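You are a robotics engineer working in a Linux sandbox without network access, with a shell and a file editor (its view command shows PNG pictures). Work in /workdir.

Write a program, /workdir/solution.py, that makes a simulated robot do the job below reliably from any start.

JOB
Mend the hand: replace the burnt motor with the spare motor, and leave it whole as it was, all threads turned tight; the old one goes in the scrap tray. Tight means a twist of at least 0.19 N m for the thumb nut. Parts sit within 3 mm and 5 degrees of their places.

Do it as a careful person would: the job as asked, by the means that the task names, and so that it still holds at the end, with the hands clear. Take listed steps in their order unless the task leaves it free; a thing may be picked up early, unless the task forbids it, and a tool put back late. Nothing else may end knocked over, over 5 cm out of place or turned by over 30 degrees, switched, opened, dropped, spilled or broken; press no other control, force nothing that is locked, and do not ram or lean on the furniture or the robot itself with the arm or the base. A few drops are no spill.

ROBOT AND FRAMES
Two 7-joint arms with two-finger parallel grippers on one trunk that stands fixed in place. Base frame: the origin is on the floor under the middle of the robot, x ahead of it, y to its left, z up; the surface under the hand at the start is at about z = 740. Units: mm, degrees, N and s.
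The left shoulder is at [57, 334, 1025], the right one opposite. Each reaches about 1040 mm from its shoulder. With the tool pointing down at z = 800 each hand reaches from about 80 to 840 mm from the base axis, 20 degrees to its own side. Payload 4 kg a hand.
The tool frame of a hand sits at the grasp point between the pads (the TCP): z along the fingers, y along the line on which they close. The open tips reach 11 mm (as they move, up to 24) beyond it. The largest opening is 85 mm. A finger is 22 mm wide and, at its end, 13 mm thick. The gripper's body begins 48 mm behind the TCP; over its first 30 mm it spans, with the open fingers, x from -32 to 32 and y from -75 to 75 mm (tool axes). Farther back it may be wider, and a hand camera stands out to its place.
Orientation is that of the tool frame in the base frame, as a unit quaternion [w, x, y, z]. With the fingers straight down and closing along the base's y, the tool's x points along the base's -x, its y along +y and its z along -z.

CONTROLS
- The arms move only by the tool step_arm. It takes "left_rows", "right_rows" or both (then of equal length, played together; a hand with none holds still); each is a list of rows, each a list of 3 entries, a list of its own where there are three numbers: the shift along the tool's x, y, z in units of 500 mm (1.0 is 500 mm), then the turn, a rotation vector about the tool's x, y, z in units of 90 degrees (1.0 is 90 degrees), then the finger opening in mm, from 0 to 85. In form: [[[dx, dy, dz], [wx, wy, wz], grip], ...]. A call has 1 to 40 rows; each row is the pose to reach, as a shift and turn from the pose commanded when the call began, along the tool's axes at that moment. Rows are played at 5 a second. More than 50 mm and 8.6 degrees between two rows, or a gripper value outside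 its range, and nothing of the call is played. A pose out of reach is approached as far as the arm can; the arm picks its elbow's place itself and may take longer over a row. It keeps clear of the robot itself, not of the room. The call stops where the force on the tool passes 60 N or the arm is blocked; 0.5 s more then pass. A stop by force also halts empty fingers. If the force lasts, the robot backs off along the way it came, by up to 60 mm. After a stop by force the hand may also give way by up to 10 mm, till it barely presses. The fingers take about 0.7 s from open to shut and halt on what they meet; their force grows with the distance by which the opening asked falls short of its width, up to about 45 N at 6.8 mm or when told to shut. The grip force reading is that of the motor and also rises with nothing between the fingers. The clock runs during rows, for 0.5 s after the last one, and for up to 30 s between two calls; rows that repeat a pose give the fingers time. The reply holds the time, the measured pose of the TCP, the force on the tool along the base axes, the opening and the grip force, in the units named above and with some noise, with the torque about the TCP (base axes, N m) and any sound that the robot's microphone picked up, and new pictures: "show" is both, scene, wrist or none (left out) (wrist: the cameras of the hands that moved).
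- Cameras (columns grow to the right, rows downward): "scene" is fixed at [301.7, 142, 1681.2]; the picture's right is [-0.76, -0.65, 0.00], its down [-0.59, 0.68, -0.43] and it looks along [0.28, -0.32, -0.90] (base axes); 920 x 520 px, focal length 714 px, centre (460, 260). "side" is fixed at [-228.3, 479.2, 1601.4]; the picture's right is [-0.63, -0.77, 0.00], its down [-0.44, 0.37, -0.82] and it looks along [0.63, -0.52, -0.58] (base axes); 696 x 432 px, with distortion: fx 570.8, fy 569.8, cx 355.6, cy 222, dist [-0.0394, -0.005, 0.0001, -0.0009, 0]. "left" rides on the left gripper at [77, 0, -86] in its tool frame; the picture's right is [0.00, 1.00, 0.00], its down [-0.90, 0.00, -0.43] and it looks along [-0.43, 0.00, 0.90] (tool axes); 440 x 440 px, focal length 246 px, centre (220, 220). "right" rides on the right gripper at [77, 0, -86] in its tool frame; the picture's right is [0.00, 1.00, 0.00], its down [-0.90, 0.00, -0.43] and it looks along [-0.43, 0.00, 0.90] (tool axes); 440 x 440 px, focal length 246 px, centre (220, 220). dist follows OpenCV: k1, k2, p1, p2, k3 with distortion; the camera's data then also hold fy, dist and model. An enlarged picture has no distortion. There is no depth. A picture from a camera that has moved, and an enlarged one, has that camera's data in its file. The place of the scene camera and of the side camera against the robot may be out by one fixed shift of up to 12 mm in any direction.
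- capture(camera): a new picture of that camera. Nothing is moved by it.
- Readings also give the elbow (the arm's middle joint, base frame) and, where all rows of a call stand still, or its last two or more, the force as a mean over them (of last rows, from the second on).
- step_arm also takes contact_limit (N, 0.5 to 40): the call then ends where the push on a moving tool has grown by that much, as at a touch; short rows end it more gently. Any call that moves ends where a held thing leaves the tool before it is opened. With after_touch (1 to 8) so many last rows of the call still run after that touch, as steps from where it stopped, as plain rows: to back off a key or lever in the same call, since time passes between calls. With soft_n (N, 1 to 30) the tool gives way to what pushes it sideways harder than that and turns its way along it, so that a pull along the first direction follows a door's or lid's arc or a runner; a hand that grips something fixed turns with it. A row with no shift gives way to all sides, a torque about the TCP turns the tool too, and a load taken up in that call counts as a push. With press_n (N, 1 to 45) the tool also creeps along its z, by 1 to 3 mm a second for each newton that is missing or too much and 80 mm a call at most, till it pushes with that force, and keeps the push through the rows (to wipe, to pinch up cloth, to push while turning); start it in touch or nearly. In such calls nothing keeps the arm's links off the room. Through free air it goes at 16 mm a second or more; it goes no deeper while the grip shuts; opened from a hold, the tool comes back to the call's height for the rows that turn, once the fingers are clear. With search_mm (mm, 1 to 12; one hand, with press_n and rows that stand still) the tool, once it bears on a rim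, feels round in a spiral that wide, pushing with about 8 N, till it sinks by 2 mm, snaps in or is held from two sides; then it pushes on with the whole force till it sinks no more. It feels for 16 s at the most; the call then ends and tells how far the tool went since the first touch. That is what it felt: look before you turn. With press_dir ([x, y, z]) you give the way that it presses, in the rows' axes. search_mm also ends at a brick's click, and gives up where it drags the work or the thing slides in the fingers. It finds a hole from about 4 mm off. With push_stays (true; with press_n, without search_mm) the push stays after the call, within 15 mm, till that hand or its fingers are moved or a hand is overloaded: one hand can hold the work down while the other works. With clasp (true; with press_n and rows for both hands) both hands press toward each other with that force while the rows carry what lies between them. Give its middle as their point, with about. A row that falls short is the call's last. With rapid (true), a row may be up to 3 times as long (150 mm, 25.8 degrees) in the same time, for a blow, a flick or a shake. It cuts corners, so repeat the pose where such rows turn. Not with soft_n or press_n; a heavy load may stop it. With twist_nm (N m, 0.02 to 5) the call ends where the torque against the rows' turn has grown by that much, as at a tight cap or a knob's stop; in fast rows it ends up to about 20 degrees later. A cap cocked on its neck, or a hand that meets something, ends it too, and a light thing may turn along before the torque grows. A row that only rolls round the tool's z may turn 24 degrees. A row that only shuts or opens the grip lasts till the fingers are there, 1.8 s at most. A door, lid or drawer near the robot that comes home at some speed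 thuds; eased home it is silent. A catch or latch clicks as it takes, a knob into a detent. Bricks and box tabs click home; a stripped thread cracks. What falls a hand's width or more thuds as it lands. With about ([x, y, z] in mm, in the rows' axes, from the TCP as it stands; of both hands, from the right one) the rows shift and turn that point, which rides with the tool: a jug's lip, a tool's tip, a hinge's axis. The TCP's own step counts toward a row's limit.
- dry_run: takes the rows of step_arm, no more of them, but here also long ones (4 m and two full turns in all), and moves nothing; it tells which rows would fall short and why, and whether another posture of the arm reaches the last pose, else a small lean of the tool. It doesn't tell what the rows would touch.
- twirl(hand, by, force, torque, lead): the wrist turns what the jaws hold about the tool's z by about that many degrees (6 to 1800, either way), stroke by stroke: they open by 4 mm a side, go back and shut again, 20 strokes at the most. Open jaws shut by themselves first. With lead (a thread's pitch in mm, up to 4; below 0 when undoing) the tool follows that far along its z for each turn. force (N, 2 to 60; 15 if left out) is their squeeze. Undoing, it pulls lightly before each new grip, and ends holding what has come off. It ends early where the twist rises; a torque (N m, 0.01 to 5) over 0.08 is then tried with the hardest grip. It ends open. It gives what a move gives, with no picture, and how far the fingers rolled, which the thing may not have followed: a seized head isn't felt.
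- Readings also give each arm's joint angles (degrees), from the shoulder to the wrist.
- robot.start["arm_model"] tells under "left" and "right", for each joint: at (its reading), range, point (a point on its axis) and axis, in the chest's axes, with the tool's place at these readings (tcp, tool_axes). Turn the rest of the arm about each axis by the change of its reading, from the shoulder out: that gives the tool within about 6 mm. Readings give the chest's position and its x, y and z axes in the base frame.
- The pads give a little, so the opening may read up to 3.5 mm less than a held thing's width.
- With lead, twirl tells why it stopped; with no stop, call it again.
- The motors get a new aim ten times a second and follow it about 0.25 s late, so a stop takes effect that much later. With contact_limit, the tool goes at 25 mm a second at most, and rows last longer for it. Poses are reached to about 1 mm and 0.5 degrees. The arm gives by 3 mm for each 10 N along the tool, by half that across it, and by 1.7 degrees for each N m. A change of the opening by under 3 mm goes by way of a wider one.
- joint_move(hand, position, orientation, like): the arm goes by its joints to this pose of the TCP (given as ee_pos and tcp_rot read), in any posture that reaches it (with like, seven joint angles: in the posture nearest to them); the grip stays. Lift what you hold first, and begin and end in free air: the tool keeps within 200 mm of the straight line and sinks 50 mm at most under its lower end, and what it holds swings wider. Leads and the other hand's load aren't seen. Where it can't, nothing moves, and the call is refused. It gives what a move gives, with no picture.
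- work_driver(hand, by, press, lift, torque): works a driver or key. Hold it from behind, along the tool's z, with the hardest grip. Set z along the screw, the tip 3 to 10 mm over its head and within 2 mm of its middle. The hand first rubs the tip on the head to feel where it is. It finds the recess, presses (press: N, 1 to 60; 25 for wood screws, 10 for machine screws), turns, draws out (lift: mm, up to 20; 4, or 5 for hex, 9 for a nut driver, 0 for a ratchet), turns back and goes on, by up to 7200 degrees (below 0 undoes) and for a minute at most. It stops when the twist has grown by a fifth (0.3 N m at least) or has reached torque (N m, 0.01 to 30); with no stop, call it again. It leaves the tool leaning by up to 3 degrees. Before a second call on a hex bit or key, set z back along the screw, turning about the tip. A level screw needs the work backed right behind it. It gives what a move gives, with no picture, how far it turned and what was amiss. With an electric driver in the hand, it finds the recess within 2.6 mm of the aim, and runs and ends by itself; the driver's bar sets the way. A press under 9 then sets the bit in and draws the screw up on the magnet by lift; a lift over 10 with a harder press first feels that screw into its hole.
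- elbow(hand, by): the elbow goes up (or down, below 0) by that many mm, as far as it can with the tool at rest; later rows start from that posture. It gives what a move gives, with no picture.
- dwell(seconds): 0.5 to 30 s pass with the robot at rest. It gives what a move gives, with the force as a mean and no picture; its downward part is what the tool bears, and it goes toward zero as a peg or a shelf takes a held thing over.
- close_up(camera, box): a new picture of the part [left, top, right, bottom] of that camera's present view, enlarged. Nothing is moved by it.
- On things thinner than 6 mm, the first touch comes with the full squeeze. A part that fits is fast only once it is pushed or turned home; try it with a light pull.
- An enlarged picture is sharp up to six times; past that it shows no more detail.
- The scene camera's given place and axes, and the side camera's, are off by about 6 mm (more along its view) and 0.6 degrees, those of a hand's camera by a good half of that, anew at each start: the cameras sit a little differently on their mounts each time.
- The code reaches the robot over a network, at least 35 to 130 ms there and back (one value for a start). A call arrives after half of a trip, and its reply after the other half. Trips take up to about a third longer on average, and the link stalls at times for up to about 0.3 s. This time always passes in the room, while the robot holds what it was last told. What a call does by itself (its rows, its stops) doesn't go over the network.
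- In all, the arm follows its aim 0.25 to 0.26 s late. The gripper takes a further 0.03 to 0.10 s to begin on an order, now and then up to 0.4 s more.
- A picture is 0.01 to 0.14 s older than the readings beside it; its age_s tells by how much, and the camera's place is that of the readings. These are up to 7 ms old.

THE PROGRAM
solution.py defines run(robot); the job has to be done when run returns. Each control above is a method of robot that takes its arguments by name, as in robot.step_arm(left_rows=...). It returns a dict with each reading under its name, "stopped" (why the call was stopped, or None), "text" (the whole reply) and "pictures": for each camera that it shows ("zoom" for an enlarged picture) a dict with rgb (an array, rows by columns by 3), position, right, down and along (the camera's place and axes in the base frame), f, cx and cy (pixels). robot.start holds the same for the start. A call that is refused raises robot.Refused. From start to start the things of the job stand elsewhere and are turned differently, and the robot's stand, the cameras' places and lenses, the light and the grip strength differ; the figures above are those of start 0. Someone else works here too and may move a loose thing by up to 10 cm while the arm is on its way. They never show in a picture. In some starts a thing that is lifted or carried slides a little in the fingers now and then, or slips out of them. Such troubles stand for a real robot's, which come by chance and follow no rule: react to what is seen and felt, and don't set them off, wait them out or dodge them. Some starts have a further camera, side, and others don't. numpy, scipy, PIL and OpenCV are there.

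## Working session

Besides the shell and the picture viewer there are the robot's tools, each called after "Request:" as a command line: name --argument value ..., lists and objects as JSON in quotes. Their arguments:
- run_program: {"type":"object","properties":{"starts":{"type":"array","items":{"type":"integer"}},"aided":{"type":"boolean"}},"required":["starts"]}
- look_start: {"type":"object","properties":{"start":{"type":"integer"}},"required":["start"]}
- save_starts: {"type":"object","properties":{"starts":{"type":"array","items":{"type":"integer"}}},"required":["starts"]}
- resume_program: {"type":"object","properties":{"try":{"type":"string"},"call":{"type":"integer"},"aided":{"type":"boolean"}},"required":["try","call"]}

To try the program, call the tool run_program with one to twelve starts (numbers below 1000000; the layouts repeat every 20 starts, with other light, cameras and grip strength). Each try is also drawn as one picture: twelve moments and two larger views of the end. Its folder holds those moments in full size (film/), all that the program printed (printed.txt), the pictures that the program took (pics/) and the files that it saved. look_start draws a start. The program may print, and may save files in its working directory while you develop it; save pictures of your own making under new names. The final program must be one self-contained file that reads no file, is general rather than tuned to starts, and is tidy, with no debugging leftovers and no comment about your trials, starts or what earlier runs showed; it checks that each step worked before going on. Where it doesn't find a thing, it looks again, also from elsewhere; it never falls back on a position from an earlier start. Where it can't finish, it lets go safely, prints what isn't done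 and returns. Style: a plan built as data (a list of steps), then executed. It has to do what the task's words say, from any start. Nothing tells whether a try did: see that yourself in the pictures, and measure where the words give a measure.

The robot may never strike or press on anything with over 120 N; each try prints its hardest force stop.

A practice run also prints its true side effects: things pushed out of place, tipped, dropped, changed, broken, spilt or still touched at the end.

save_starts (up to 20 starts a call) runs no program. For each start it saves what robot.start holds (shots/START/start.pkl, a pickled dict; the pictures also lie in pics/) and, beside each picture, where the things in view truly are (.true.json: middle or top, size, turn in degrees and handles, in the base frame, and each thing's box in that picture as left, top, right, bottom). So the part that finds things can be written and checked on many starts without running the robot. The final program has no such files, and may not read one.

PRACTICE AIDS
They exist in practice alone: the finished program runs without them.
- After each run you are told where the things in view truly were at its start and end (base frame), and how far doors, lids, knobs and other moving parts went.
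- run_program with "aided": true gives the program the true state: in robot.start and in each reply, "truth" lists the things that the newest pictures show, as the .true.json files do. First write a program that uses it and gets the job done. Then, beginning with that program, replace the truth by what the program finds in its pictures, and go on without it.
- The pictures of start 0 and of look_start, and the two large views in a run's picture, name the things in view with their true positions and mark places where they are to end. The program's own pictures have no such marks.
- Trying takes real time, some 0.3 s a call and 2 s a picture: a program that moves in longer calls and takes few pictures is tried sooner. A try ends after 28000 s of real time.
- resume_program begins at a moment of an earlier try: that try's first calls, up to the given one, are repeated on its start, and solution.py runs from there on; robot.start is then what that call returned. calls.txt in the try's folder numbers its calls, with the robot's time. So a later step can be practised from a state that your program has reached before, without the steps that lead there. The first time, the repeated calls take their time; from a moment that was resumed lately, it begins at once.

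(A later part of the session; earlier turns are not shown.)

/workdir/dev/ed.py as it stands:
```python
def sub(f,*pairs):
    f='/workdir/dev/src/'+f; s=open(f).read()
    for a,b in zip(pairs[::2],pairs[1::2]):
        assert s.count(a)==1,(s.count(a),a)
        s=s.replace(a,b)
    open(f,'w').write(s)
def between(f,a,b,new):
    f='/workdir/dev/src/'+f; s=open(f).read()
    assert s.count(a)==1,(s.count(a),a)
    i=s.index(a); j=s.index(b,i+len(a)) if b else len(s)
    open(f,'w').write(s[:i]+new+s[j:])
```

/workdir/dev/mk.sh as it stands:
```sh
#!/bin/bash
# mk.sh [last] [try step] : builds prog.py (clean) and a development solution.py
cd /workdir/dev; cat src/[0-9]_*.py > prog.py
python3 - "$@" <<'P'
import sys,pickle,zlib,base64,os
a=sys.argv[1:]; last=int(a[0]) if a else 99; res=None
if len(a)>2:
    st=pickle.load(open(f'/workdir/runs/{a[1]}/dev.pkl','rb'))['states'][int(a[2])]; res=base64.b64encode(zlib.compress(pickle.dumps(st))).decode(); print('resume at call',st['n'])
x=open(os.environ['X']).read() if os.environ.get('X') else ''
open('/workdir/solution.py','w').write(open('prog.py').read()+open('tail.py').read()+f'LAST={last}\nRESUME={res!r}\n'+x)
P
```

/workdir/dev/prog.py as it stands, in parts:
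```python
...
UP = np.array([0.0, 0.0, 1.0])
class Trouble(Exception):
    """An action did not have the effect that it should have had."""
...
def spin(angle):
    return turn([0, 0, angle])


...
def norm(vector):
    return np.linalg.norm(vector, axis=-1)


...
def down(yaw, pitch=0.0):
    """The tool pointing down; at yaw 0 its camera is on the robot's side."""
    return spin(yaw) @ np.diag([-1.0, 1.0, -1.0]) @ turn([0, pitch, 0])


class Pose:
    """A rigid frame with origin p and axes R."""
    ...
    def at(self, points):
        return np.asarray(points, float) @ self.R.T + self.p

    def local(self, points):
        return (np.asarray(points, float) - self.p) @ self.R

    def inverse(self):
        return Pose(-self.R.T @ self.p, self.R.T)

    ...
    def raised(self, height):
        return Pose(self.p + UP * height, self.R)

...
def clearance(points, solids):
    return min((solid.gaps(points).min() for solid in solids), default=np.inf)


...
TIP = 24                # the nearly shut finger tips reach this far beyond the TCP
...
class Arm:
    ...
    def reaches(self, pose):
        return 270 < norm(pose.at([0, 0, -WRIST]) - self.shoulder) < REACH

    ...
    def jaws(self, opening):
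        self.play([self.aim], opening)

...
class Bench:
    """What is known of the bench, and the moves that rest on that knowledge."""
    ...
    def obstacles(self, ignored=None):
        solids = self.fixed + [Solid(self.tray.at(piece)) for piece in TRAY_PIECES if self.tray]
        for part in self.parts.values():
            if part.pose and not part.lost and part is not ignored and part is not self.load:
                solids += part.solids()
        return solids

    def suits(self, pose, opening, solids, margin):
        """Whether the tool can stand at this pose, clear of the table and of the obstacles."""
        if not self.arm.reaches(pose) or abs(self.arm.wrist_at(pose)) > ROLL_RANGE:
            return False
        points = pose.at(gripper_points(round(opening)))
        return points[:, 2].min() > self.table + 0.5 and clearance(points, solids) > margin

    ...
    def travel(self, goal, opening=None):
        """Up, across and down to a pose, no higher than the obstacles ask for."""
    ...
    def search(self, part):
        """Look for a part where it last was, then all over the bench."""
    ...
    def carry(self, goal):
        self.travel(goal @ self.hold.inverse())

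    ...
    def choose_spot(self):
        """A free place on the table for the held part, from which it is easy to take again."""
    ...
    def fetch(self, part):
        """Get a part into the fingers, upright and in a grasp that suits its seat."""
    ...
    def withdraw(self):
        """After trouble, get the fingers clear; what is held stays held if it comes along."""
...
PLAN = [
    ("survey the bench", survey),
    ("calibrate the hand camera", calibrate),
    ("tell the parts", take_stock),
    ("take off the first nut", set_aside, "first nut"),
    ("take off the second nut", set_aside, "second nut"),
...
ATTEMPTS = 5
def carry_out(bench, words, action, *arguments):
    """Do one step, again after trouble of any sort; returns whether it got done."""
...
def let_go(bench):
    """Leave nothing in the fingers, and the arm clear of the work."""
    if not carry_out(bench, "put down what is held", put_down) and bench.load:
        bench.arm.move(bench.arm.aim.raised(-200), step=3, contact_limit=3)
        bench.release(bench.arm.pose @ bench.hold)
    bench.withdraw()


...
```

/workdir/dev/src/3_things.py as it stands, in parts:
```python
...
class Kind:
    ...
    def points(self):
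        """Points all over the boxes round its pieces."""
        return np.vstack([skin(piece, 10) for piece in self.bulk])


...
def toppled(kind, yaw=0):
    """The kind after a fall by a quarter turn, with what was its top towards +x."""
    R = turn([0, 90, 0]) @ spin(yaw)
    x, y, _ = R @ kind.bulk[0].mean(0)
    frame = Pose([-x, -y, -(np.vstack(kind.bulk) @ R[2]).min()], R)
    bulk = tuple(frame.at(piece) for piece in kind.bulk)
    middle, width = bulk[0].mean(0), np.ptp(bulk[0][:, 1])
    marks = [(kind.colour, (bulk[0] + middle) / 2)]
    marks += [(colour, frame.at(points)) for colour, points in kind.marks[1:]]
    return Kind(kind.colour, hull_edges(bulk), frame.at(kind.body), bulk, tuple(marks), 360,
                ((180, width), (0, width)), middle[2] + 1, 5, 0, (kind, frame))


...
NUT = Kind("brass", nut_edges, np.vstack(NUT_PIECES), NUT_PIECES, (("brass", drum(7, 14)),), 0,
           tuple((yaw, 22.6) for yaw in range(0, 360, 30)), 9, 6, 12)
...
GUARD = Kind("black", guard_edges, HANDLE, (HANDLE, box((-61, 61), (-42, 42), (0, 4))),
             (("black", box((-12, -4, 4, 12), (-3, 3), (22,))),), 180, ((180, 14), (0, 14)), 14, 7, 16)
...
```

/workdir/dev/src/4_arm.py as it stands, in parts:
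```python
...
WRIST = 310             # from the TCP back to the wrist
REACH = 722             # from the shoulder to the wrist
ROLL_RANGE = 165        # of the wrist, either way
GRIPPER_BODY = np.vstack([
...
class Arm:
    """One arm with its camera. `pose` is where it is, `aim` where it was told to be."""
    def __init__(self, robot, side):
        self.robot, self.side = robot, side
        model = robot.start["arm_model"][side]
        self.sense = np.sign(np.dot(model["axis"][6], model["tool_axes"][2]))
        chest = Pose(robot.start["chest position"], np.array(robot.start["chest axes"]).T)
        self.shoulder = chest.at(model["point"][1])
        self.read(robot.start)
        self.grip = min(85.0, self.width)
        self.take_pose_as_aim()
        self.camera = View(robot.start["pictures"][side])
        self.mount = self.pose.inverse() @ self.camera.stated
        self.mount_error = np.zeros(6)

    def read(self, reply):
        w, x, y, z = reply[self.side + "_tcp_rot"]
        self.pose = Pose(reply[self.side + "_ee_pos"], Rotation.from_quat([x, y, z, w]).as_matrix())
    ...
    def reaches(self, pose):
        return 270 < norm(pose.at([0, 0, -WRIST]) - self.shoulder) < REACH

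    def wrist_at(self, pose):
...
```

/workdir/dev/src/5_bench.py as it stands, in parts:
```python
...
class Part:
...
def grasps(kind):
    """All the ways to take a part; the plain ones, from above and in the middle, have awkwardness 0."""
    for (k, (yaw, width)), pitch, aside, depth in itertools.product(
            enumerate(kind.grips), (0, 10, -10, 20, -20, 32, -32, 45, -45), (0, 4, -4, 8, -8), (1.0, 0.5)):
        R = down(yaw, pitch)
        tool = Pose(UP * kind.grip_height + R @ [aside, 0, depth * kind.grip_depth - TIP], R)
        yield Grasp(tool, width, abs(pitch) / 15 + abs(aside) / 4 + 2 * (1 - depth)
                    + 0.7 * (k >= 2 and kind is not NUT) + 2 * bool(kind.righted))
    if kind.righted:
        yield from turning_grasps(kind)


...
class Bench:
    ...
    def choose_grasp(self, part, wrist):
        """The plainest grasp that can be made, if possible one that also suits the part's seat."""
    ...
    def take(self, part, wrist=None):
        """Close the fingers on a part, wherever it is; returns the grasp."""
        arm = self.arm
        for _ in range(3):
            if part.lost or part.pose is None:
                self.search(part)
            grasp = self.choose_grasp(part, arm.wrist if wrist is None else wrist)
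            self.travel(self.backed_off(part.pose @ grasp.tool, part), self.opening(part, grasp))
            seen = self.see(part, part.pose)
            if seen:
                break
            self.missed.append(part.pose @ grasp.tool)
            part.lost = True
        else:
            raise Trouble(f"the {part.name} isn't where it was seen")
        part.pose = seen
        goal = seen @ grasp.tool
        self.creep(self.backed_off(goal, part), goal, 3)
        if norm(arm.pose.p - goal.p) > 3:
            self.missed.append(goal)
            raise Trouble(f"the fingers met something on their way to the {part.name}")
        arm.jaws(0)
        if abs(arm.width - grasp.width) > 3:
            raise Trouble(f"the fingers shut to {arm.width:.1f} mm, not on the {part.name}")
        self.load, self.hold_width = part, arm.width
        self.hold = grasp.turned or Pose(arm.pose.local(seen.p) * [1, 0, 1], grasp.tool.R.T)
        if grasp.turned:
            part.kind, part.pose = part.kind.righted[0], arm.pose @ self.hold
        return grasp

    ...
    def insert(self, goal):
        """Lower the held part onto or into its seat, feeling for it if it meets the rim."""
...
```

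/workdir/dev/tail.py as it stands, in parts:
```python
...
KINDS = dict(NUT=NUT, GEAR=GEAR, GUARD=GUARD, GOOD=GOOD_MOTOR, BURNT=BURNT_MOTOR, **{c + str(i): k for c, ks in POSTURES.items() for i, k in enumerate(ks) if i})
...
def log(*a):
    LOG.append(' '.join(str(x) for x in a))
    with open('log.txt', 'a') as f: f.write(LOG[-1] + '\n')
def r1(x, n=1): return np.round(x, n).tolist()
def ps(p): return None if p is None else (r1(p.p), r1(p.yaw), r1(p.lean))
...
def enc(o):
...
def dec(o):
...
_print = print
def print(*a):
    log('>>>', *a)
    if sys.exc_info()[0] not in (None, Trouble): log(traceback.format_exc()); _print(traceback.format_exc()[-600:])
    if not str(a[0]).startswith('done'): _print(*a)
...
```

```bash
cd /workdir/dev && cat > /tmp/x2.py <<'P'
def truth_of(bench, part):
    word = {'brass': 'nut', 'orange': 'drive gear', 'blue': 'spare', 'brown': 'burnt', 'black': 'guard'}[part.kind.colour]
    T = [t for t in ROBOT.truth if 'centre' in t and word in t['name']]
    t = min(T, key=lambda t: norm(np.array(t['centre']) - part.pose.p)) if T else None
    return t and (t['centre'], t['tilt'])
def toss(bench, part, lean, height, yaw):
    arm = bench.arm; spot = bench.choose_spot()
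    for y in range(yaw, yaw + 360, 30):
        R = down(y, lean); tool = Pose(spot.p + UP * height - R[:, 2] * TIP, R)
        if bench.suits(tool, 50, bench.obstacles(), 15) and arm.reaches(tool.raised(100)): break
    bench.travel(tool)
    part.pose, part.lost, bench.load = arm.pose @ bench.hold, True, None
    arm.jaws(min(85, arm.width + 25)); bench.withdraw()
def recover(bench, part):
    if bench.load is None and part.lost:
        bench.search(part); _print('  found', enc(part.kind)[1], ps(part.pose), part.perched, 'truth', truth_of(bench, part), 'call', ROBOT.n)
    bench.fetch(part)
def extra(bench):
    rng = np.random.default_rng(int(abs(bench.hand.p[0] * 1000)))
    for name, n in TESTS:
        part = bench.parts[name]
        if not carry_out(bench, 'fetch', Bench.fetch, part): continue
        for k in range(n):
            toss(bench, part, rng.choice([50, 62, 62]), rng.choice([35, 50, 70]), int(rng.integers(12)) * 30)
            ok = carry_out(bench, 'recover ' + name, recover, part)
            _print(name, k, ok, 'truth', truth_of(bench, part), 'call', ROBOT.n)
            if not ok: break
        let_go(bench)
TESTS = [('spare motor', 4), ('first nut', 4)]
P
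X=/tmp/x2.py ./mk.sh 4
```

```text
(no output)
```

Request:
run_program --starts '[24,27]' --aided true

```text
start 24: the program crashed; ended at 224 s after 115 calls; force stops 0; side effects: hr motor new is still touched; picture: runs/017_start24/film.png
truly, at the start (base frame, mm): finger motor middle [514.0, 164.0, 798.0], turned -90.0 degrees; spare motor middle [427.0, 358.0, 764.0], turned -157.0 degrees; drive gear middle [466.0, 155.0, 818.0], turned -90.0 degrees; drive gear middle [514.0, 155.0, 818.0], turned -90.0 degrees; gear guard middle [490.0, 157.0, 838.0], turned -90.0 degrees; thumb nut middle [490.0, 206.0, 838.0], turned -90.0 degrees; thumb nut middle [490.0, 108.0, 838.0], turned -90.0 degrees; burnt motor middle [466.0, 164.0, 798.0], turned -90.0 degrees; scrap tray top [450.0, -150.0, 744.0], turned -90.0 degrees; scrap tray middle [450.0, -150.0, 753.0], turned -90.0 degrees
truly, at the end (base frame, mm): finger motor middle [514.0, 164.0, 798.0], turned -90.0 degrees; spare motor middle [360.0, 160.0, 820.0], turned -150.0 degrees; drive gear middle [466.0, 155.0, 818.0], turned -90.0 degrees; drive gear middle [514.0, 155.0, 818.0], turned -90.0 degrees; gear guard middle [490.0, 157.0, 838.0], turned -90.0 degrees; thumb nut middle [631.0, 265.0, 747.0], turned -66.0 degrees; thumb nut middle [490.0, 108.0, 838.0], turned -90.0 degrees; burnt motor middle [466.0, 164.0, 798.0], turned -90.0 degrees; scrap tray top [450.0, -150.0, 744.0], turned -90.0 degrees; scrap tray middle [450.0, -150.0, 753.0], turned -90.0 degrees
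  found blue1 ([354.5, 151.8, 738.8], -120.5, 0.0) False truth ([353.0, 149.0, 757.0], 90) call 95
spare motor 0 True truth ([360.0, 164.0, 798.0], 0) call 112
Traceback (most recent call last):
  File "solution.py", line 1570, in run
    extra(bench)
    ~~~~~^^^^^^^
  File "solution.py", line 1604, in extra
    toss(bench, part, rng.choice([50, 62, 62]), rng.choice([35, 50, 70]), int(rng.integers(12)) * 30)
    ~~~~^^^^^^^^^^^^^^^^^^^^^^^^^^^^^^^^^^^^^^^^^^^^^^^^^^^^^^^^^^^^^^^^^^^^^^^^^^^^^^^^^^^^^^^^^^^^^
  File "solution.py", line 1591, in toss
    bench.travel(tool)
    ~~~~~~~~~~~~^^^^^^
  File "solution.py", line 812, in travel
    raise Trouble("the arm fell short of its goal")
<run_path>.Trouble: the arm fell short of its goal

start 27: the program ran to its end; ended at 704 s after 366 calls; force stops 0; side effects: none; picture: runs/017_start27/film.png
truly, at the start (base frame, mm): finger motor middle [564.0, 164.0, 798.0], turned -90.0 degrees; spare motor middle [418.0, 152.0, 764.0], turned -18.0 degrees; drive gear middle [516.0, 155.0, 818.0], turned -90.0 degrees; drive gear middle [564.0, 155.0, 818.0], turned -90.0 degrees; gear guard middle [540.0, 157.0, 838.0], turned -90.0 degrees; thumb nut middle [540.0, 206.0, 838.0], turned -90.0 degrees; thumb nut middle [540.0, 108.0, 838.0], turned -90.0 degrees; burnt motor middle [516.0, 164.0, 798.0], turned -90.0 degrees; scrap tray top [500.0, -150.0, 744.0], turned -90.0 degrees; scrap tray middle [500.0, -150.0, 753.0], turned -90.0 degrees
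truly, at the end (base frame, mm): finger motor middle [564.0, 164.0, 798.0], turned -90.0 degrees; spare motor middle [452.0, 172.0, 749.0], turned -33.0 degrees; drive gear middle [516.0, 155.0, 818.0], turned -90.0 degrees; drive gear middle [564.0, 155.0, 818.0], turned -90.0 degrees; gear guard middle [540.0, 157.0, 838.0], turned -90.0 degrees; thumb nut middle [643.0, 216.0, 751.0], turned -162.0 degrees; thumb nut middle [540.0, 108.0, 838.0], turned -90.0 degrees; burnt motor middle [516.0, 164.0, 798.0], turned -90.0 degrees; scrap tray top [500.0, -150.0, 744.0], turned -90.0 degrees; leaflet middle [876.0, 134.0, 873.0], turned -97.0 degrees
 799.0], 0) call 125
  found blue1 ([409.6, 254.0, 739.0], 89.8, 0.0) False truth ([410.0, 258.0, 757.0], 90) call 137
spare motor 1 True truth ([410.0, 236.0, 797.0], 0) call 154
  found blue2 ([458.7, 244.8, 739.0], 42.7, 0.0) False truth ([462.0, 249.0, 749.0], 90) call 165
spare motor 2 True truth ([410.0, 236.0, 797.0], 0) call 198
  found blue2 ([455.0, 175.5, 738.9], -122.7, 0.0) False truth ([452.0, 172.0, 749.0], 90) call 209
trouble (recover spare motor): the spare motor can't be taken where it is
  found blue2 ([454.5, 175.3, 739.0], -122.8, 0.0) False truth ([452.0, 172.0, 749.0], 90) call 216
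trouble (recover spare motor): the spare motor can't be taken where it is
  found blue2 ([454.8, 175.4, 738.9], -122.7, 0.0) False truth ([452.0, 172.0, 749.0], 90) call 223
trouble (recover spare motor): the spare motor can't be taken where it is
  found blue2 ([454.7, 175.6, 738.9], -122.7, 0.0) False truth ([452.0, 172.0, 749.0], 90) call 230
trouble (recover spare motor): the spare motor can't be taken where it is
  found blue2 ([454.8, 175.5, 738.9], -122.7, 0.0) False truth ([452.0, 172.0, 749.0], 90) call 237
trouble (recover spare motor): the spare motor can't be taken where it is
spare motor 3 False truth ([452.0, 172.0, 749.0], 90) call 240
  found brass1 ([711.8, 233.9, 739.2], -82.7, 0.0) False truth ([712.0, 236.0, 751.0], 90) call 258
first nut 0 True truth ([680.0, 252.0, 803.0], 0) call 286
  found brass1 ([713.5, 297.1, 739.1], 43.2, 0.0) False truth ([712.0, 296.0, 751.0], 90) call 295
first nut 1 True truth ([681.0, 253.0, 802.0], 0) call 323
  found brass1 ([643.3, 214.0, 739.2], -72.0, 0.0) False truth ([643.0, 216.0, 751.0], 90) call 333
trouble (recover first nut): the first nut can't be taken where it is
  found brass1 ([643.3, 213.7, 739.2], -72.2, 0.0) False truth ([643.0, 216.0, 751.0], 90) call 340
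trouble (recover first nut): the first nut can't be taken where it is
  found brass1 ([643.3, 214.0, 739.2], -72.1, 0.0) False truth ([643.0, 216.0, 751.0], 90) call 347
trouble (recover first nut): the first nut can't be taken where it is
  found brass1 ([643.5, 213.9, 739.2], -72.2, 0.0) False truth ([643.0, 216.0, 751.0], 90) call 354
trouble (recover first nut): the first nut can't be taken where it is
  found brass1 ([643.5, 213.8, 739.2], -72.0, 0.0) False truth ([643.0, 216.0, 751.0], 90) call 361
trouble (recover first nut): the first nut can't be taken where it is
first nut 2 False truth ([643.0, 216.0, 751.0], 90) call 364
```

```bash
cd /workdir/runs && sed -n '/^95 /,$p' 017_start24/log.txt | grep -v "truth\|^   match" | cut -c1-230; echo; sed -n '/^258 /,/^287 /p' 017_start27/log.txt | grep -v "truth" | cut -c1-190
```

```text
95 extra/recover/search/<genexpr>/inspect/close_up close_up
96 184.9 extra/recover/fetch/take/travel 7 [319.6, 90.8, 816.4] y-120.7 l52.1 q -137.5 F [0.7, 0.1, -0.1] T 0.02 w 34.1 0.0 
97 185.9 extra/recover/fetch/take/travel 2 [320.2, 92.1, 810.7] y-120.8 l51.9 q -137.6 F [0.0, -0.2, 0.2] T 0.0 w 34.1 0.0 
98 extra/recover/fetch/take/see/close_up close_up
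99 190.6 extra/recover/fetch/take/creep 19 [352.4, 146.4, 762.9] y-120.7 l51.9 q -138.6 F [-1.8, -0.6, 1.6] T 0.0 w 34.1 0.1 
100 191.8 extra/recover/fetch/take/jaws 1 [352.7, 146.2, 763.6] y-120.6 l51.9 q -138.7 F [1.7, -0.7, 2.3] T 0.01 w 18.2 51.4 
101 196.4 extra/recover/fetch/lift/move 20 [320.3, 93.9, 810.5] y-120.8 l51.9 q -137.9 F [0.2, 0.2, -0.9] T 0.0 w 18.2 51.6 
102 197.4 extra/recover/fetch/park/carry/travel 1 [320.4, 93.3, 821.0] y-120.8 l51.9 q -137.4 F [0.0, -0.2, -0.6] T -0.01 w 18.2 51.3 
103 201.3 extra/recover/fetch/park/carry/travel 13 [359.1, 168.9, 823.9] y-90.3 l37.8 q -77.7 F [-0.3, 0.2, -0.9] T 0.03 w 18.2 52.0 
104 205.6 extra/recover/fetch/park/lower/creep 20 [360.3, 169.7, 766.4] y-90.3 l37.8 q -73.8 F [-0.1, -0.2, 0.7] T -0.01 w 18.2 51.5 stopped in row 19 : TOUCH; the commanded pose now lies on the row's line, as far along as the too
105 206.7 extra/recover/fetch/park/release/jaws 1 [360.3, 169.7, 766.3] y-90.2 l38.3 q -73.6 F [-0.3, 0.2, -0.1] T -0.02 w 32.9 0.1 
106 209.9 extra/recover/fetch/park/release/move 13 [359.8, 208.5, 816.4] y-90.2 l38.2 q -72.5 F [-0.9, 0.7, 0.3] T -0.02 w 32.9 0.0 
107 210.8 extra/recover/fetch/take/travel 1 [359.8, 208.4, 819.6] y-90.1 l38.2 q -72.6 F [-0.1, -0.7, -0.4] T 0.01 w 32.9 0.1 
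108 212.8 extra/recover/fetch/take/travel 6 [359.1, 162.3, 820.0] y-89.8 l0.1 q -128.9 F [-0.3, 0.3, 0.3] T -0.01 w 34.5 0.2 
109 extra/recover/fetch/take/see/close_up close_up
110 215.9 extra/recover/fetch/take/creep 11 [360.1, 162.0, 786.2] y-90.3 l0.3 q -129.6 F [-1.6, 0.5, -0.3] T 0.03 w 34.5 0.1 
111 217.1 extra/recover/fetch/take/jaws 1 [360.0, 162.0, 786.4] y-90.3 l0.3 q -129.5 F [-0.8, -0.2, 0.3] T 0.01 w 18.2 51.4 
112 219.4 extra/recover/fetch/lift/move 9 [360.1, 162.5, 820.9] y-90.3 l0.1 q -127.6 F [0.0, -0.5, -0.2] T 0.0 w 18.2 51.8 
>>> done: recover spare motor
113 220.5 extra/toss/travel 1 [359.3, 163.0, 841.3] y-90.3 l0.3 q -126.5 F [-0.8, 0.9, -0.9] T 0.02 w 18.2 52.1 
114 223.6 extra/toss/travel 11 [341.8, 150.1, 841.6] y-150.3 l62.4 q -173.9 F [-0.6, -0.8, -0.2] T -0.02 w 18.2 51.7 
115 224.4 extra/toss/travel 4 [342.1, 150.3, 829.9] y-150.0 l62.2 q -175.7 F [-0.4, -1.3, -0.5] T -0.01 w 18.2 52.1 left hand out of reach, approached as far as the arm can: row 1 (row 1: the arm would meet the robot's body; short

258 extra/recover/search/<genexpr>/inspect/close_up close_up
   match NUT guess ([711.7, 234.8, 739.2], 10.9, 0.0) -> ([712.0, 233.1, 739.2], 10.9, 0.0) 0.4
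   match brass1 guess ([711.7, 234.1, 739.2], -85.8, 0.0) -> ([711.8, 233.9, 739.2], -82.6, 0.0) 0.78
   match brass2 guess ([711.5, 235.6, 739.2], 18.6, 0.0) -> ([711.5, 233.8, 739.2], 18.6, 0.0) 0.46
259 495.1 extra/recover/fetch/take/travel 3 [710.0, 231.1, 821.4] y97.1 l0.3 q 68.4 F [0.2, 0.0, 0.0] T 0.0 w 38.9 0.1 
260 extra/recover/fetch/take/see/close_up close_up
   match brass1 guess ([711.8, 233.9, 739.2], -82.7, 0.0) -> ([711.7, 234.2, 739.3], -82.2, 0.0) 0.75
261 498.9 extra/recover/fetch/take/creep 14 [712.1, 234.4, 770.3] y97.5 l0.3 q 67.9 F [0.1, -0.8, 0.6] T 0.01 w 38.9 0.0 
262 500.0 extra/recover/fetch/take/jaws 1 [711.5, 234.5, 770.3] y97.5 l0.3 q 67.8 F [0.0, 0.0, -0.1] T 0.01 w 23.2 50.8 
263 503.2 extra/recover/fetch/lift/move 13 [711.0, 234.8, 822.9] y97.5 l0.4 q 68.3 F [0.3, -0.3, -0.1] T -0.01 w 23.2 50.8 
264 504.6 extra/recover/fetch/park/carry/travel 1 [710.6, 234.9, 826.3] y97.5 l0.4 q 68.3 F [1.5, 0.7, 0.7] T 0.0 w 23.2 50.4 
265 509.4 extra/recover/fetch/park/carry/travel 21 [681.1, 251.2, 827.3] y-97.9 l0.3 q -77.8 F [-0.1, 0.2, -0.7] T 0.0 w 23.2 51.0 
266 510.3 extra/recover/fetch/park/carry/travel 2 [679.6, 251.8, 827.5] y-89.8 l0.3 q -84.8 F [0.3, 0.2, -0.1] T -0.03 w 23.2 50.7 
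267 514.6 extra/recover/fetch/park/lower/creep 20 [679.7, 250.9, 770.5] y-89.8 l0.3 q -83.8 F [-0.5, 0.0, -0.2] T -0.01 w 23.2 50.1 stopped in row 18 : TOUCH; the commanded pose now lies on 
268 515.7 extra/recover/fetch/park/release/jaws 1 [679.6, 250.9, 770.5] y-89.8 l0.3 q -83.8 F [-0.3, 0.4, 0.6] T -0.05 w 36.8 0.0 
269 518.5 extra/recover/fetch/park/release/move 11 [679.7, 251.3, 821.5] y-89.8 l0.2 q -84.8 F [0.0, 0.3, -0.3] T 0.01 w 36.8 0.0 
270 520.4 extra/recover/fetch/take/travel 5 [679.2, 298.8, 817.7] y-89.7 l31.5 q -61.0 F [0.5, -1.0, 0.4] T -0.03 w 39.4 0.0 
271 extra/recover/fetch/take/see/close_up close_up
   match brass1 guess ([679.7, 251.1, 739.2], 90.2, 0.0) -> ([679.2, 251.2, 739.4], 86.8, 0.0) 0.67
272 524.5 extra/recover/fetch/take/creep 15 [679.3, 266.1, 766.3] y-93.3 l31.8 q -58.6 F [0.6, -0.6, -0.7] T 0.01 w 39.4 0.0 
273 525.7 extra/recover/fetch/take/jaws 1 [679.5, 266.1, 766.6] y-93.3 l31.8 q -58.5 F [-0.1, -0.2, 0.3] T 0.02 w 23.6 50.3 
274 529.3 extra/recover/fetch/lift/move 15 [683.0, 296.7, 818.3] y-93.3 l31.8 q -60.3 F [0.1, 0.0, -0.5] T 0.02 w 23.6 50.3 
275 530.5 extra/recover/fetch/park/carry/travel 1 [682.5, 296.7, 822.3] y-93.3 l31.8 q -60.5 F [-0.7, 0.5, -0.2] T 0.0 w 23.6 50.5 
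276 535.3 extra/recover/fetch/park/carry/travel 21 [679.8, 269.3, 821.1] y116.2 l55.6 q 96.9 F [-1.2, 0.1, -0.6] T -0.02 w 23.6 51.2 
277 536.5 extra/recover/fetch/park/carry/travel 3 [680.5, 266.9, 821.1] y90.7 l58.1 q 111.2 F [0.0, 0.1, 0.0] T 0.01 w 23.6 50.8 
278 540.8 extra/recover/fetch/park/lower/creep 20 [680.6, 267.7, 764.0] y90.3 l57.9 q 114.7 F [0.4, 0.5, 0.2] T 0.02 w 23.6 50.6 stopped in row 19 : TOUCH; the commanded pose now lies on the
279 541.7 extra/recover/fetch/park/release/jaws 1 [679.8, 267.9, 764.2] y90.3 l57.9 q 114.7 F [-0.1, 0.0, 0.2] T 0.01 w 38.0 0.0 
280 545.9 extra/recover/fetch/park/release/move 18 [680.9, 339.7, 809.5] y90.3 l57.9 q 113.4 F [-0.2, -1.4, 0.7] T 0.01 w 38.0 0.1 
281 547.7 extra/recover/fetch/take/travel 1 [680.4, 339.0, 816.8] y90.4 l57.9 q 113.0 F [-0.5, -0.4, -0.1] T 0.02 w 38.0 0.1 
282 550.2 extra/recover/fetch/take/travel 10 [680.0, 252.5, 821.6] y60.0 l0.4 q 102.6 F [-0.1, -0.7, -0.6] T 0.01 w 38.0 0.1 
283 extra/recover/fetch/take/see/close_up close_up
   match NUT guess ([680.6, 251.8, 739.2], -89.9, 0.0) -> ([680.6, 251.4, 739.4], -89.9, 0.0) 0.85
284 553.8 extra/recover/fetch/take/creep 14 [680.2, 252.2, 766.2] y60.0 l0.4 q 101.7 F [0.6, 0.5, 0.0] T 0.03 w 38.0 0.0 
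285 555.0 extra/recover/fetch/take/jaws 1 [680.2, 252.2, 765.9] y60.0 l0.4 q 101.7 F [-0.9, 0.0, 1.0] T -0.01 w 22.9 51.1 
286 558.4 extra/recover/fetch/lift/move 14 [680.0, 252.1, 821.5] y60.0 l0.4 q 102.5 F [0.2, 0.3, -0.6] T 0.0 w 22.9 51.1 
>>> done: recover first nut
287 561.4 extra/toss/travel 10 [680.1, 272.3, 820.2] y90.1 l62.1 q 112.6 F [0.5, -0.9, -0.2] T -0.01 w 22.9 51.2 
```

```bash
cd /workdir/dev && cat > /tmp/e.py <<'P'
import sys; sys.path.insert(0,'/workdir/dev')
from ed import *
sub('3_things.py','''    middle, width = bulk[0].mean(0), np.ptp(bulk[0][:, 1])
''','''    middle, (length, width, _) = bulk[0].mean(0), np.ptp(np.vstack(bulk), axis=0)
''','''                ((180, width), (0, width)), middle[2] + 1, 5, 0, (kind, frame))''',
'''                ((180, width), (0, width), (90, length), (270, length)), middle[2] + 1, 6, 0, (kind, frame))''')
sub('4_arm.py','''        return 270 < norm(pose.at([0, 0, -WRIST]) - self.shoulder) < REACH
''','''        wrist = pose.at([0, 0, -WRIST])
        return (270 < norm(wrist - self.shoulder) < REACH and norm(wrist[:2]) > TRUNK
                and all(norm((wrist - other)[:2]) > 50 or pose.lean < 5 for other in self.barred))
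''','''ROLL_RANGE = 165 ''','''TRUNK = 240             # the wrist stays this far from the robot's axis
ROLL_RANGE = 165 ''',
'''        self.mount_error = np.zeros(6)

''','''        self.mount_error = np.zeros(6)
        self.barred = []        # places that the wrist has failed to reach

''')
sub('5_bench.py','''        tool = Pose(UP * kind.grip_height + R @ [aside, 0, depth * kind.grip_depth - TIP], R)
''','''        across = np.vstack(kind.bulk) @ R[:, 1]
        shift = [aside, (across.min() + across.max()) / 2, depth * kind.grip_depth - TIP]
        tool = Pose(UP * kind.grip_height + R @ shift, R)
''',
'''            raise Trouble("the arm fell short of its goal")''','''            arm.barred.append(goal.at([0, 0, -WRIST]))
            raise Trouble("the arm fell short of its goal")''',
'''        if abs(arm.width - grasp.width) > 3:
''','''        if not 0.75 * grasp.width < arm.width < grasp.width + 3:
''',
'''        self.hold = grasp.turned or Pose(arm.pose.local(seen.p) * [1, 0, 1], grasp.tool.R.T)
''','''        self.hold = grasp.tool.inverse()
        self.hold.p[::2] = arm.pose.local(seen.p)[::2]
''',
'''            part.kind, part.pose = part.kind.righted[0], arm.pose @ self.hold
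''','''            part.kind, part.pose, self.hold = part.kind.righted[0], arm.pose @ grasp.turned, grasp.turned
''')
P
python3 /tmp/e.py; ./mk.sh; cat > t10.py <<'P'
import sys,time
from fits import *
from multiprocessing import Pool
import matplotlib; matplotlib.use('Agg'); import matplotlib.pyplot as plt
def bench(run,k):
    st=dec(pickle.load(open(f'/workdir/runs/{run}/dev.pkl','rb'))['states'][k]['state'])
    b=Bench.__new__(Bench); b.__dict__.update(st['b']); b.load=None; b.missed=[]; a=b.arm=Arm.__new__(Arm); a.__dict__.update(st['a']); a.barred=[]; a.wrist=0
    return b
def one(name):
    b=bench(sys.argv[1],int(sys.argv[2])); kind=KINDS[name]; rng=np.random.default_rng(0); out=[]
    part=Part('x',kind,Pose((0,0,0))); solids=[s for s in b.fixed if s is not b.card]
    while len(out)<70:
        p=b.hand.at([rng.uniform(-190,200),rng.uniform(-140,140),0]); pose=Pose(p,spin(rng.uniform(0,360)))
        c=clearance(pose.at(np.vstack(kind.bulk)),b.obstacles())
        if c<0 or clearance(pose.at(np.vstack(kind.bulk)),solids)>35 or clearance(pose.at(kind.points()),solids)<0: continue
        part.pose=pose; part.lost=False
        try: g=b.choose_grasp(part,0); out.append((*b.hand.local(p)[:2],1,c))
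        except Trouble: out.append((*b.hand.local(p)[:2],0,c))
    return np.array(out)
if __name__=='__main__':
    names=['NUT','brass1','brass2','GEAR','orange1','GOOD','blue1','blue2']
    for n,o in zip(names,Pool(4).map(one,names)):
        print(n,'all %.2f'%o[:,2].mean(),'by gap',['%.2f'%o[(o[:,3]>=a)&(o[:,3]<a+12),2].mean() for a in (0,12,24)])
P
sed -i '/matplotlib/d' t10.py; time python3 t10.py 017_start27 4
```

```text
NUT all 0.97 by gap ['0.92', '1.00', '1.00']
brass1 all 0.91 by gap ['0.81', '0.96', '1.00']
brass2 all 0.97 by gap ['0.92', '1.00', '1.00']
GEAR all 0.91 by gap ['0.76', '0.97', '1.00']
orange1 all 0.93 by gap ['0.85', '0.96', '1.00']
GOOD all 0.91 by gap ['0.85', '0.95', '1.00']
blue1 all 0.97 by gap ['0.94', '1.00', '1.00']
blue2 all 0.94 by gap ['0.90', '1.00', '1.00']
real	6m27.573s
user	12m29.237s
sys	0m0.754s
```

```bash
cd /workdir/dev && cat > /tmp/x3.py <<'P'
def truth_of(bench, part):
    word = {'brass': 'nut', 'orange': 'drive gear', 'blue': 'spare', 'brown': 'burnt', 'black': 'guard'}[part.kind.colour]
    T = [t for t in ROBOT.truth if 'centre' in t and word in t['name']]
    t = min(T, key=lambda t: norm(np.array(t['centre']) - part.pose.p)) if T else None
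    return t and (r1(bench.hand.local(t['centre']), 0), t['tilt'])
def toss(bench, part, rng):
    arm = bench.arm; a = rng.uniform(0, 360); d = rng.uniform(0, 45)
    goal = Pose(part.seat.p + spin(a) @ [d, 0, 0], spin(rng.uniform(-20, 20)) @ (arm.aim @ bench.hold).R)
    goal.p[2] = bench.table + (118 if part.kind is NUT else 110 if part.kind is GUARD else 96)
    bench.carry(goal)
    part.pose, part.lost, bench.load = arm.pose @ bench.hold, True, None
    arm.jaws(min(85, arm.width + 8)); bench.withdraw(); log('DROP', r1(bench.hand.local(part.pose.p), 0))
def recover(bench, part):
    if bench.load is None and part.lost:
        try: bench.search(part)
        finally: log('FOUND', part.name, not part.lost, enc(part.kind)[1], r1(bench.hand.local(part.pose.p), 0), r1(part.pose.lean), part.perched, 'truth', truth_of(bench, part), 'call', ROBOT.n)
    bench.fetch(part)
def extra(bench):
    global ATTEMPTS
    rng = np.random.default_rng(int(abs(bench.hand.p[0] * 1000))); ATTEMPTS = 3
    for k, step in list(enumerate(PLAN))[3:8]:
        if not carry_out(bench, *step): return let_go(bench)
        name = {4: 'second nut', 7: 'spare motor'}.get(k) or {5: 'guard', 6: 'gear'}.get(k)
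        for _ in range(TESTS.get(name, 0)):
            part = bench.parts[name]
            if not carry_out(bench, 'fetch', Bench.fetch, part): return let_go(bench)
            if not carry_out(bench, 'toss', toss, part, rng): return let_go(bench)
            ok = carry_out(bench, 'recover ' + name, recover, part); log('RESULT', name, ok)
            if not ok: return let_go(bench)
        let_go(bench)
def print(*a):
    log('>>>', *a)
    if sys.exc_info()[0] not in (None, Trouble): log(traceback.format_exc())
TESTS = {'second nut': 2, 'guard': 2, 'gear': 2, 'spare motor': 2}
P
X=/tmp/x3.py ./mk.sh 3
```

```text
(no output)
```

Request:
run_program --starts '[24,25,26,27,33,35]' --aided true

```text
start 24: the program ran to its end; ended at 497 s after 253 calls; force stops 0; side effects: none; picture: runs/018_start24/film.png
truly, at the start (base frame, mm): finger motor middle [514.0, 164.0, 798.0], turned -90.0 degrees; spare motor middle [427.0, 358.0, 764.0], turned -157.0 degrees; drive gear middle [466.0, 155.0, 818.0], turned -90.0 degrees; drive gear middle [514.0, 155.0, 818.0], turned -90.0 degrees; gear guard middle [490.0, 157.0, 838.0], turned -90.0 degrees; thumb nut middle [490.0, 206.0, 838.0], turned -90.0 degrees; thumb nut middle [490.0, 108.0, 838.0], turned -90.0 degrees; burnt motor middle [466.0, 164.0, 798.0], turned -90.0 degrees; scrap tray top [450.0, -150.0, 744.0], turned -90.0 degrees; scrap tray middle [450.0, -150.0, 753.0], turned -90.0 degrees
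truly, at the end (base frame, mm): finger motor middle [514.0, 164.0, 798.0], turned -90.0 degrees; spare motor middle [427.0, 358.0, 764.0], turned -157.0 degrees; drive gear middle [466.0, 155.0, 818.0], turned -90.0 degrees; drive gear middle [514.0, 155.0, 818.0], turned -90.0 degrees; gear guard middle [694.0, 146.0, 751.0], turned 175.0 degrees; thumb nut middle [632.0, 265.0, 747.0], turned -65.0 degrees; thumb nut middle [375.0, 56.0, 747.0], turned -145.0 degrees; burnt motor middle [466.0, 164.0, 798.0], turned -90.0 degrees; scrap tray top [450.0, -150.0, 744.0], turned -90.0 degrees; scrap tray middle [450.0, -150.0, 753.0], turned -90.0 degrees; leaflet middle [868.0, 27.0, 873.0], turned -85.0 degrees

start 25: the program ran to its end; ended at 532 s after 252 calls; force stops 0; side effects: none; picture: runs/018_start25/film.png
truly, at the start (base frame, mm): finger motor middle [714.0, 164.0, 798.0], turned -90.0 degrees; spare motor middle [784.0, 319.0, 764.0], turned -30.0 degrees; drive gear middle [666.0, 155.0, 818.0], turned -90.0 degrees; drive gear middle [714.0, 155.0, 818.0], turned -90.0 degrees; gear guard middle [690.0, 157.0, 838.0], turned -90.0 degrees; thumb nut middle [690.0, 206.0, 838.0], turned -90.0 degrees; thumb nut middle [690.0, 108.0, 838.0], turned -90.0 degrees; burnt motor middle [666.0, 164.0, 798.0], turned -90.0 degrees; scrap tray top [650.0, -150.0, 744.0], turned -90.0 degrees; scrap tray middle [650.0, -150.0, 753.0], turned -90.0 degrees
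truly, at the end (base frame, mm): finger motor middle [714.0, 164.0, 798.0], turned -90.0 degrees; spare motor middle [784.0, 319.0, 764.0], turned -30.0 degrees; drive gear middle [666.0, 155.0, 818.0], turned -90.0 degrees; drive gear middle [714.0, 155.0, 818.0], turned -90.0 degrees; gear guard middle [578.0, 136.0, 755.0], turned -106.0 degrees; thumb nut middle [560.0, 221.0, 747.0], turned -162.0 degrees; thumb nut middle [576.0, 58.0, 747.0], turned -157.0 degrees; burnt motor middle [666.0, 164.0, 798.0], turned -90.0 degrees; scrap tray top [650.0, -150.0, 744.0], turned -90.0 degrees; scrap tray middle [650.0, -150.0, 753.0], turned -90.0 degrees; leaflet middle [1065.0, 41.0, 873.0], turned -85.0 degrees

start 26: the program ran to its end; ended at 678 s after 327 calls; force stops 0; side effects: hr scrap was pushed out of place; picture: runs/018_start26/film.png
truly, at the start (base frame, mm): finger motor middle [614.0, 114.0, 798.0], turned -90.0 degrees; spare motor middle [721.0, 205.0, 764.0], turned 86.0 degrees; drive gear middle [566.0, 105.0, 818.0], turned -90.0 degrees; drive gear middle [614.0, 105.0, 818.0], turned -90.0 degrees; gear guard middle [590.0, 107.0, 838.0], turned -90.0 degrees; thumb nut middle [590.0, 156.0, 838.0], turned -90.0 degrees; thumb nut middle [590.0, 58.0, 838.0], turned -90.0 degrees; burnt motor middle [566.0, 114.0, 798.0], turned -90.0 degrees; scrap tray top [550.0, -200.0, 744.0], turned -90.0 degrees; scrap tray middle [550.0, -200.0, 753.0], turned -90.0 degrees
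truly, at the end (base frame, mm): finger motor middle [614.0, 114.0, 798.0], turned -90.0 degrees; spare motor middle [740.0, 221.0, 764.0], turned 137.0 degrees; drive gear middle [566.0, 105.0, 818.0], turned -90.0 degrees; drive gear middle [614.0, 105.0, 818.0], turned -90.0 degrees; gear guard middle [719.0, 155.0, 773.0], turned -133.0 degrees; thumb nut middle [460.0, 172.0, 747.0], turned -98.0 degrees; thumb nut middle [474.0, 7.0, 747.0], turned -145.0 degrees; burnt motor middle [566.0, 114.0, 798.0], turned -90.0 degrees; scrap tray top [657.0, -132.0, 744.0], turned -120.0 degrees; scrap tray middle [657.0, -132.0, 753.0], turned -120.0 degrees; leaflet middle [929.0, 18.0, 873.0], turned -103.0 degrees

start 27: the program ran to its end; ended at 466 s after 205 calls; force stops 0; side effects: none; picture: runs/018_start27/film.png
truly, at the start (base frame, mm): finger motor middle [564.0, 164.0, 798.0], turned -90.0 degrees; spare motor middle [418.0, 152.0, 764.0], turned -18.0 degrees; drive gear middle [516.0, 155.0, 818.0], turned -90.0 degrees; drive gear middle [564.0, 155.0, 818.0], turned -90.0 degrees; gear guard middle [540.0, 157.0, 838.0], turned -90.0 degrees; thumb nut middle [540.0, 206.0, 838.0], turned -90.0 degrees; thumb nut middle [540.0, 108.0, 838.0], turned -90.0 degrees; burnt motor middle [516.0, 164.0, 798.0], turned -90.0 degrees; scrap tray top [500.0, -150.0, 744.0], turned -90.0 degrees; scrap tray middle [500.0, -150.0, 753.0], turned -90.0 degrees
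truly, at the end (base frame, mm): finger motor middle [564.0, 164.0, 798.0], turned -90.0 degrees; spare motor middle [418.0, 152.0, 764.0], turned -18.0 degrees; drive gear middle [516.0, 155.0, 818.0], turned -90.0 degrees; drive gear middle [564.0, 155.0, 818.0], turned -90.0 degrees; gear guard middle [541.0, 157.0, 838.0], turned -90.0 degrees; thumb nut middle [679.0, 266.0, 747.0], turned -172.0 degrees; thumb nut middle [607.0, 150.0, 747.0], turned -141.0 degrees; burnt motor middle [516.0, 164.0, 798.0], turned -90.0 degrees; scrap tray top [500.0, -153.0, 744.0], turned -89.0 degrees; leaflet middle [876.0, 134.0, 873.0], turned -97.0 degrees; scrap tray middle [500.0, -153.0, 753.0], turned -89.0 degrees

start 33: the program ran to its end; ended at 777 s after 334 calls; force stops 0; side effects: none; picture: runs/018_start33/film.png
truly, at the start (base frame, mm): finger motor middle [564.0, 164.0, 798.0], turned -90.0 degrees; spare motor middle [446.0, 92.0, 764.0], turned -148.0 degrees; drive gear middle [516.0, 155.0, 818.0], turned -90.0 degrees; drive gear middle [564.0, 155.0, 818.0], turned -90.0 degrees; gear guard middle [540.0, 157.0, 838.0], turned -90.0 degrees; thumb nut middle [540.0, 206.0, 838.0], turned -90.0 degrees; thumb nut middle [540.0, 108.0, 838.0], turned -90.0 degrees; burnt motor middle [516.0, 164.0, 798.0], turned -90.0 degrees; scrap tray top [500.0, -150.0, 744.0], turned -90.0 degrees; scrap tray middle [500.0, -150.0, 753.0], turned -90.0 degrees
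truly, at the end (base frame, mm): finger motor middle [564.0, 164.0, 798.0], turned -90.0 degrees; spare motor middle [446.0, 92.0, 764.0], turned -148.0 degrees; drive gear middle [516.0, 155.0, 818.0], turned -90.0 degrees; drive gear middle [564.0, 155.0, 818.0], turned -90.0 degrees; gear guard middle [540.0, 157.0, 838.0], turned -90.0 degrees; thumb nut middle [680.0, 253.0, 747.0], turned -173.0 degrees; thumb nut middle [427.0, -3.0, 751.0], turned -90.0 degrees; burnt motor middle [516.0, 164.0, 798.0], turned -90.0 degrees; scrap tray top [500.0, -150.0, 744.0], turned -90.0 degrees; scrap tray middle [500.0, -150.0, 753.0], turned -90.0 degrees

start 35: the program ran to its end; ended at 638 s after 283 calls; force stops 0; side effects: none; picture: runs/018_start35/film.png
truly, at the start (base frame, mm): finger motor middle [514.0, 214.0, 798.0], turned -90.0 degrees; spare motor middle [370.0, 488.0, 764.0], turned -168.0 degrees; drive gear middle [466.0, 205.0, 818.0], turned -90.0 degrees; drive gear middle [514.0, 205.0, 818.0], turned -90.0 degrees; gear guard middle [490.0, 207.0, 838.0], turned -90.0 degrees; thumb nut middle [490.0, 256.0, 838.0], turned -90.0 degrees; thumb nut middle [490.0, 158.0, 838.0], turned -90.0 degrees; burnt motor middle [466.0, 214.0, 798.0], turned -90.0 degrees; scrap tray top [450.0, -100.0, 744.0], turned -90.0 degrees; scrap tray middle [450.0, -100.0, 753.0], turned -90.0 degrees; leaflet middle [770.0, 273.0, 873.0], turned -69.0 degrees
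truly, at the end (base frame, mm): finger motor middle [514.0, 214.0, 798.0], turned -90.0 degrees; spare motor middle [370.0, 488.0, 764.0], turned -168.0 degrees; drive gear middle [466.0, 205.0, 818.0], turned -90.0 degrees; drive gear middle [514.0, 205.0, 818.0], turned -90.0 degrees; gear guard middle [651.0, 180.0, 751.0], turned -69.0 degrees; thumb nut middle [360.0, 272.0, 747.0], turned -173.0 degrees; thumb nut middle [373.0, 106.0, 751.0], turned -63.0 degrees; burnt motor middle [466.0, 214.0, 798.0], turned -90.0 degrees; scrap tray top [450.0, -100.0, 744.0], turned -90.0 degrees; scrap tray middle [450.0, -100.0, 753.0], turned -90.0 degrees; leaflet middle [771.0, 274.0, 873.0], turned -69.0 degrees
```

```bash
cd /workdir/runs && for r in 018_*; do echo == $r; grep -E "^(DROP|FOUND|RESULT|>>> trouble|Traceback)" $r/log.txt | cut -c1-170; done
```

```text
== 018_start24
DROP [32.0, 13.0, 118.0]
FOUND second nut True NUT [33.0, 13.0, 95.0] 2.6 True truth ([33.0, 14.0, 99.0], 0) call 146
RESULT second nut True
DROP [36.0, 10.0, 118.0]
FOUND second nut True NUT [36.0, 10.0, 95.0] 1.4 True truth ([36.0, 11.0, 99.0], 0) call 182
RESULT second nut True
DROP [-22.0, 12.0, 110.0]
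FOUND guard True GUARD [195.0, 1.0, -213.0] 7.2 True truth ([11.0, 204.0, 12.0], 0) call 237
>>> trouble (recover guard): the guard can't be taken where it is
FOUND guard True GUARD [145.0, 28.0, -145.0] 5.3 True truth ([11.0, 204.0, 12.0], 0) call 243
>>> trouble (recover guard): the guard can't be taken where it is
FOUND guard True GUARD [106.0, -24.0, -79.0] 4.1 True truth ([11.0, 204.0, 12.0], 0) call 249
>>> trouble (recover guard): the guard can't be taken where it is
RESULT guard False
== 018_start25
DROP [75.0, -16.0, 118.0]
FOUND second nut True NUT [99.0, -59.0, 0.0] 0.0 False truth ([100.0, -59.0, 8.0], 0) call 148
RESULT second nut True
DROP [39.0, 38.0, 115.0]
FOUND second nut True NUT [39.0, 39.0, 93.0] 1.8 True truth ([39.0, 38.0, 99.0], 0) call 183
RESULT second nut True
DROP [36.0, -19.0, 111.0]
FOUND guard True GUARD [97.0, -69.0, -127.0] 6.9 True truth ([21.0, -112.0, 16.0], 4) call 234
>>> trouble (recover guard): the guard can't be taken where it is
FOUND guard True GUARD [172.0, -43.0, -167.0] 2.6 True truth ([21.0, -112.0, 16.0], 4) call 242
>>> trouble (recover guard): the guard can't be taken where it is
FOUND guard True GUARD [152.0, -51.0, -136.0] 6.6 True truth ([21.0, -112.0, 16.0], 4) call 248
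>>> trouble (recover guard): the guard can't be taken where it is
RESULT guard False
== 018_start26
DROP [78.0, -10.0, 116.0]
FOUND second nut True NUT [242.0, -62.0, -0.0] 0.0 False truth ([246.0, -62.0, 10.0], 25) call 153
>>> trouble (recover second nut): the fingers met something on their way to the second nut
RESULT second nut True
DROP [12.0, 7.0, 117.0]
FOUND second nut True brass1 [5.0, 20.0, 88.0] 1.0 True truth ([6.0, 17.0, 102.0], 90) call 206
RESULT second nut True
DROP [7.0, 5.0, 110.0]
FOUND guard True GUARD [9.0, 25.0, 81.0] 2.4 True truth ([7.0, 26.0, 98.0], 0) call 272
RESULT guard True
DROP [-10.0, 17.0, 110.0]
FOUND guard True GUARD [29.0, -49.0, -285.0] 3.7 True truth ([-48.0, 129.0, 33.0], 22) call 311
>>> trouble (recover guard): the guard can't be taken where it is
FOUND guard True GUARD [169.0, -43.0, -140.0] 2.2 True truth ([-48.0, 129.0, 33.0], 22) call 317
>>> trouble (recover guard): the guard can't be taken where it is
FOUND guard True GUARD [159.0, -42.0, -112.0] 4.0 True truth ([-48.0, 129.0, 33.0], 22) call 323
>>> trouble (recover guard): the guard can't be taken where it is
RESULT guard False
== 018_start27
DROP [26.0, -12.0, 118.0]
FOUND second nut True brass1 [149.0, -89.0, -0.0] 0.0 False truth ([149.0, -87.0, 12.0], 90) call 150
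RESULT second nut True
DROP [49.0, 9.0, 119.0]
FOUND second nut True brass2 [7.0, 67.0, 2.0] 1.7 True truth ([6.0, 67.0, 8.0], 180) call 189
>>> trouble (recover second nut): the second nut can't be taken where it is
FOUND second nut True brass2 [7.0, 68.0, 2.0] 0.7 True truth ([6.0, 67.0, 8.0], 180) call 195
>>> trouble (recover second nut): the second nut can't be taken where it is
FOUND second nut True brass2 [7.0, 67.0, 1.0] 0.5 True truth ([6.0, 67.0, 8.0], 180) call 201
>>> trouble (recover second nut): the second nut can't be taken where it is
RESULT second nut False
== 018_start33
DROP [74.0, 25.0, 118.0]
FOUND second nut True brass1 [188.0, 177.0, -0.0] 0.0 False truth ([186.0, 175.0, 12.0], 90) call 147
>>> trouble (recover second nut): the second nut can't be taken in a grasp that suits its seat
>>> trouble (recover second nut): the second nut can't be taken in a grasp that suits its seat
>>> trouble (recover second nut): the second nut can't be taken in a grasp that suits its seat
RESULT second nut False
== 018_start35
DROP [63.0, 40.0, 118.0]
FOUND second nut True brass1 [293.0, 255.0, -0.0] 0.0 False truth ([294.0, 254.0, 11.0], 90) call 144
RESULT second nut True
DROP [62.0, 19.0, 118.0]
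FOUND second nut True brass2 [100.0, -13.0, 65.0] 0.7 True truth ([98.0, -15.0, 80.0], 111) call 193
>>> trouble (recover second nut): the second nut can't be taken where it is
FOUND second nut True NUT [101.0, -14.0, 65.0] 1.4 True truth ([98.0, -15.0, 80.0], 111) call 199
>>> trouble (recover second nut): the fingers shut to 13.8 mm, not on the second nut
RESULT second nut True
DROP [14.0, 23.0, 110.0]
FOUND guard True GUARD [-16.0, -69.0, -377.0] 3.2 True truth ([27.0, 161.0, 11.0], 0) call 263
>>> trouble (recover guard): the guard can't be taken where it is
FOUND guard True GUARD [124.0, -28.0, -86.0] 4.1 True truth ([27.0, 161.0, 11.0], 0) call 273
>>> trouble (recover guard): the guard can't be taken where it is
FOUND guard True GUARD [81.0, 14.0, -86.0] 3.9 True truth ([27.0, 161.0, 11.0], 0) call 279
>>> trouble (recover guard): the guard can't be taken where it is
RESULT guard False
```

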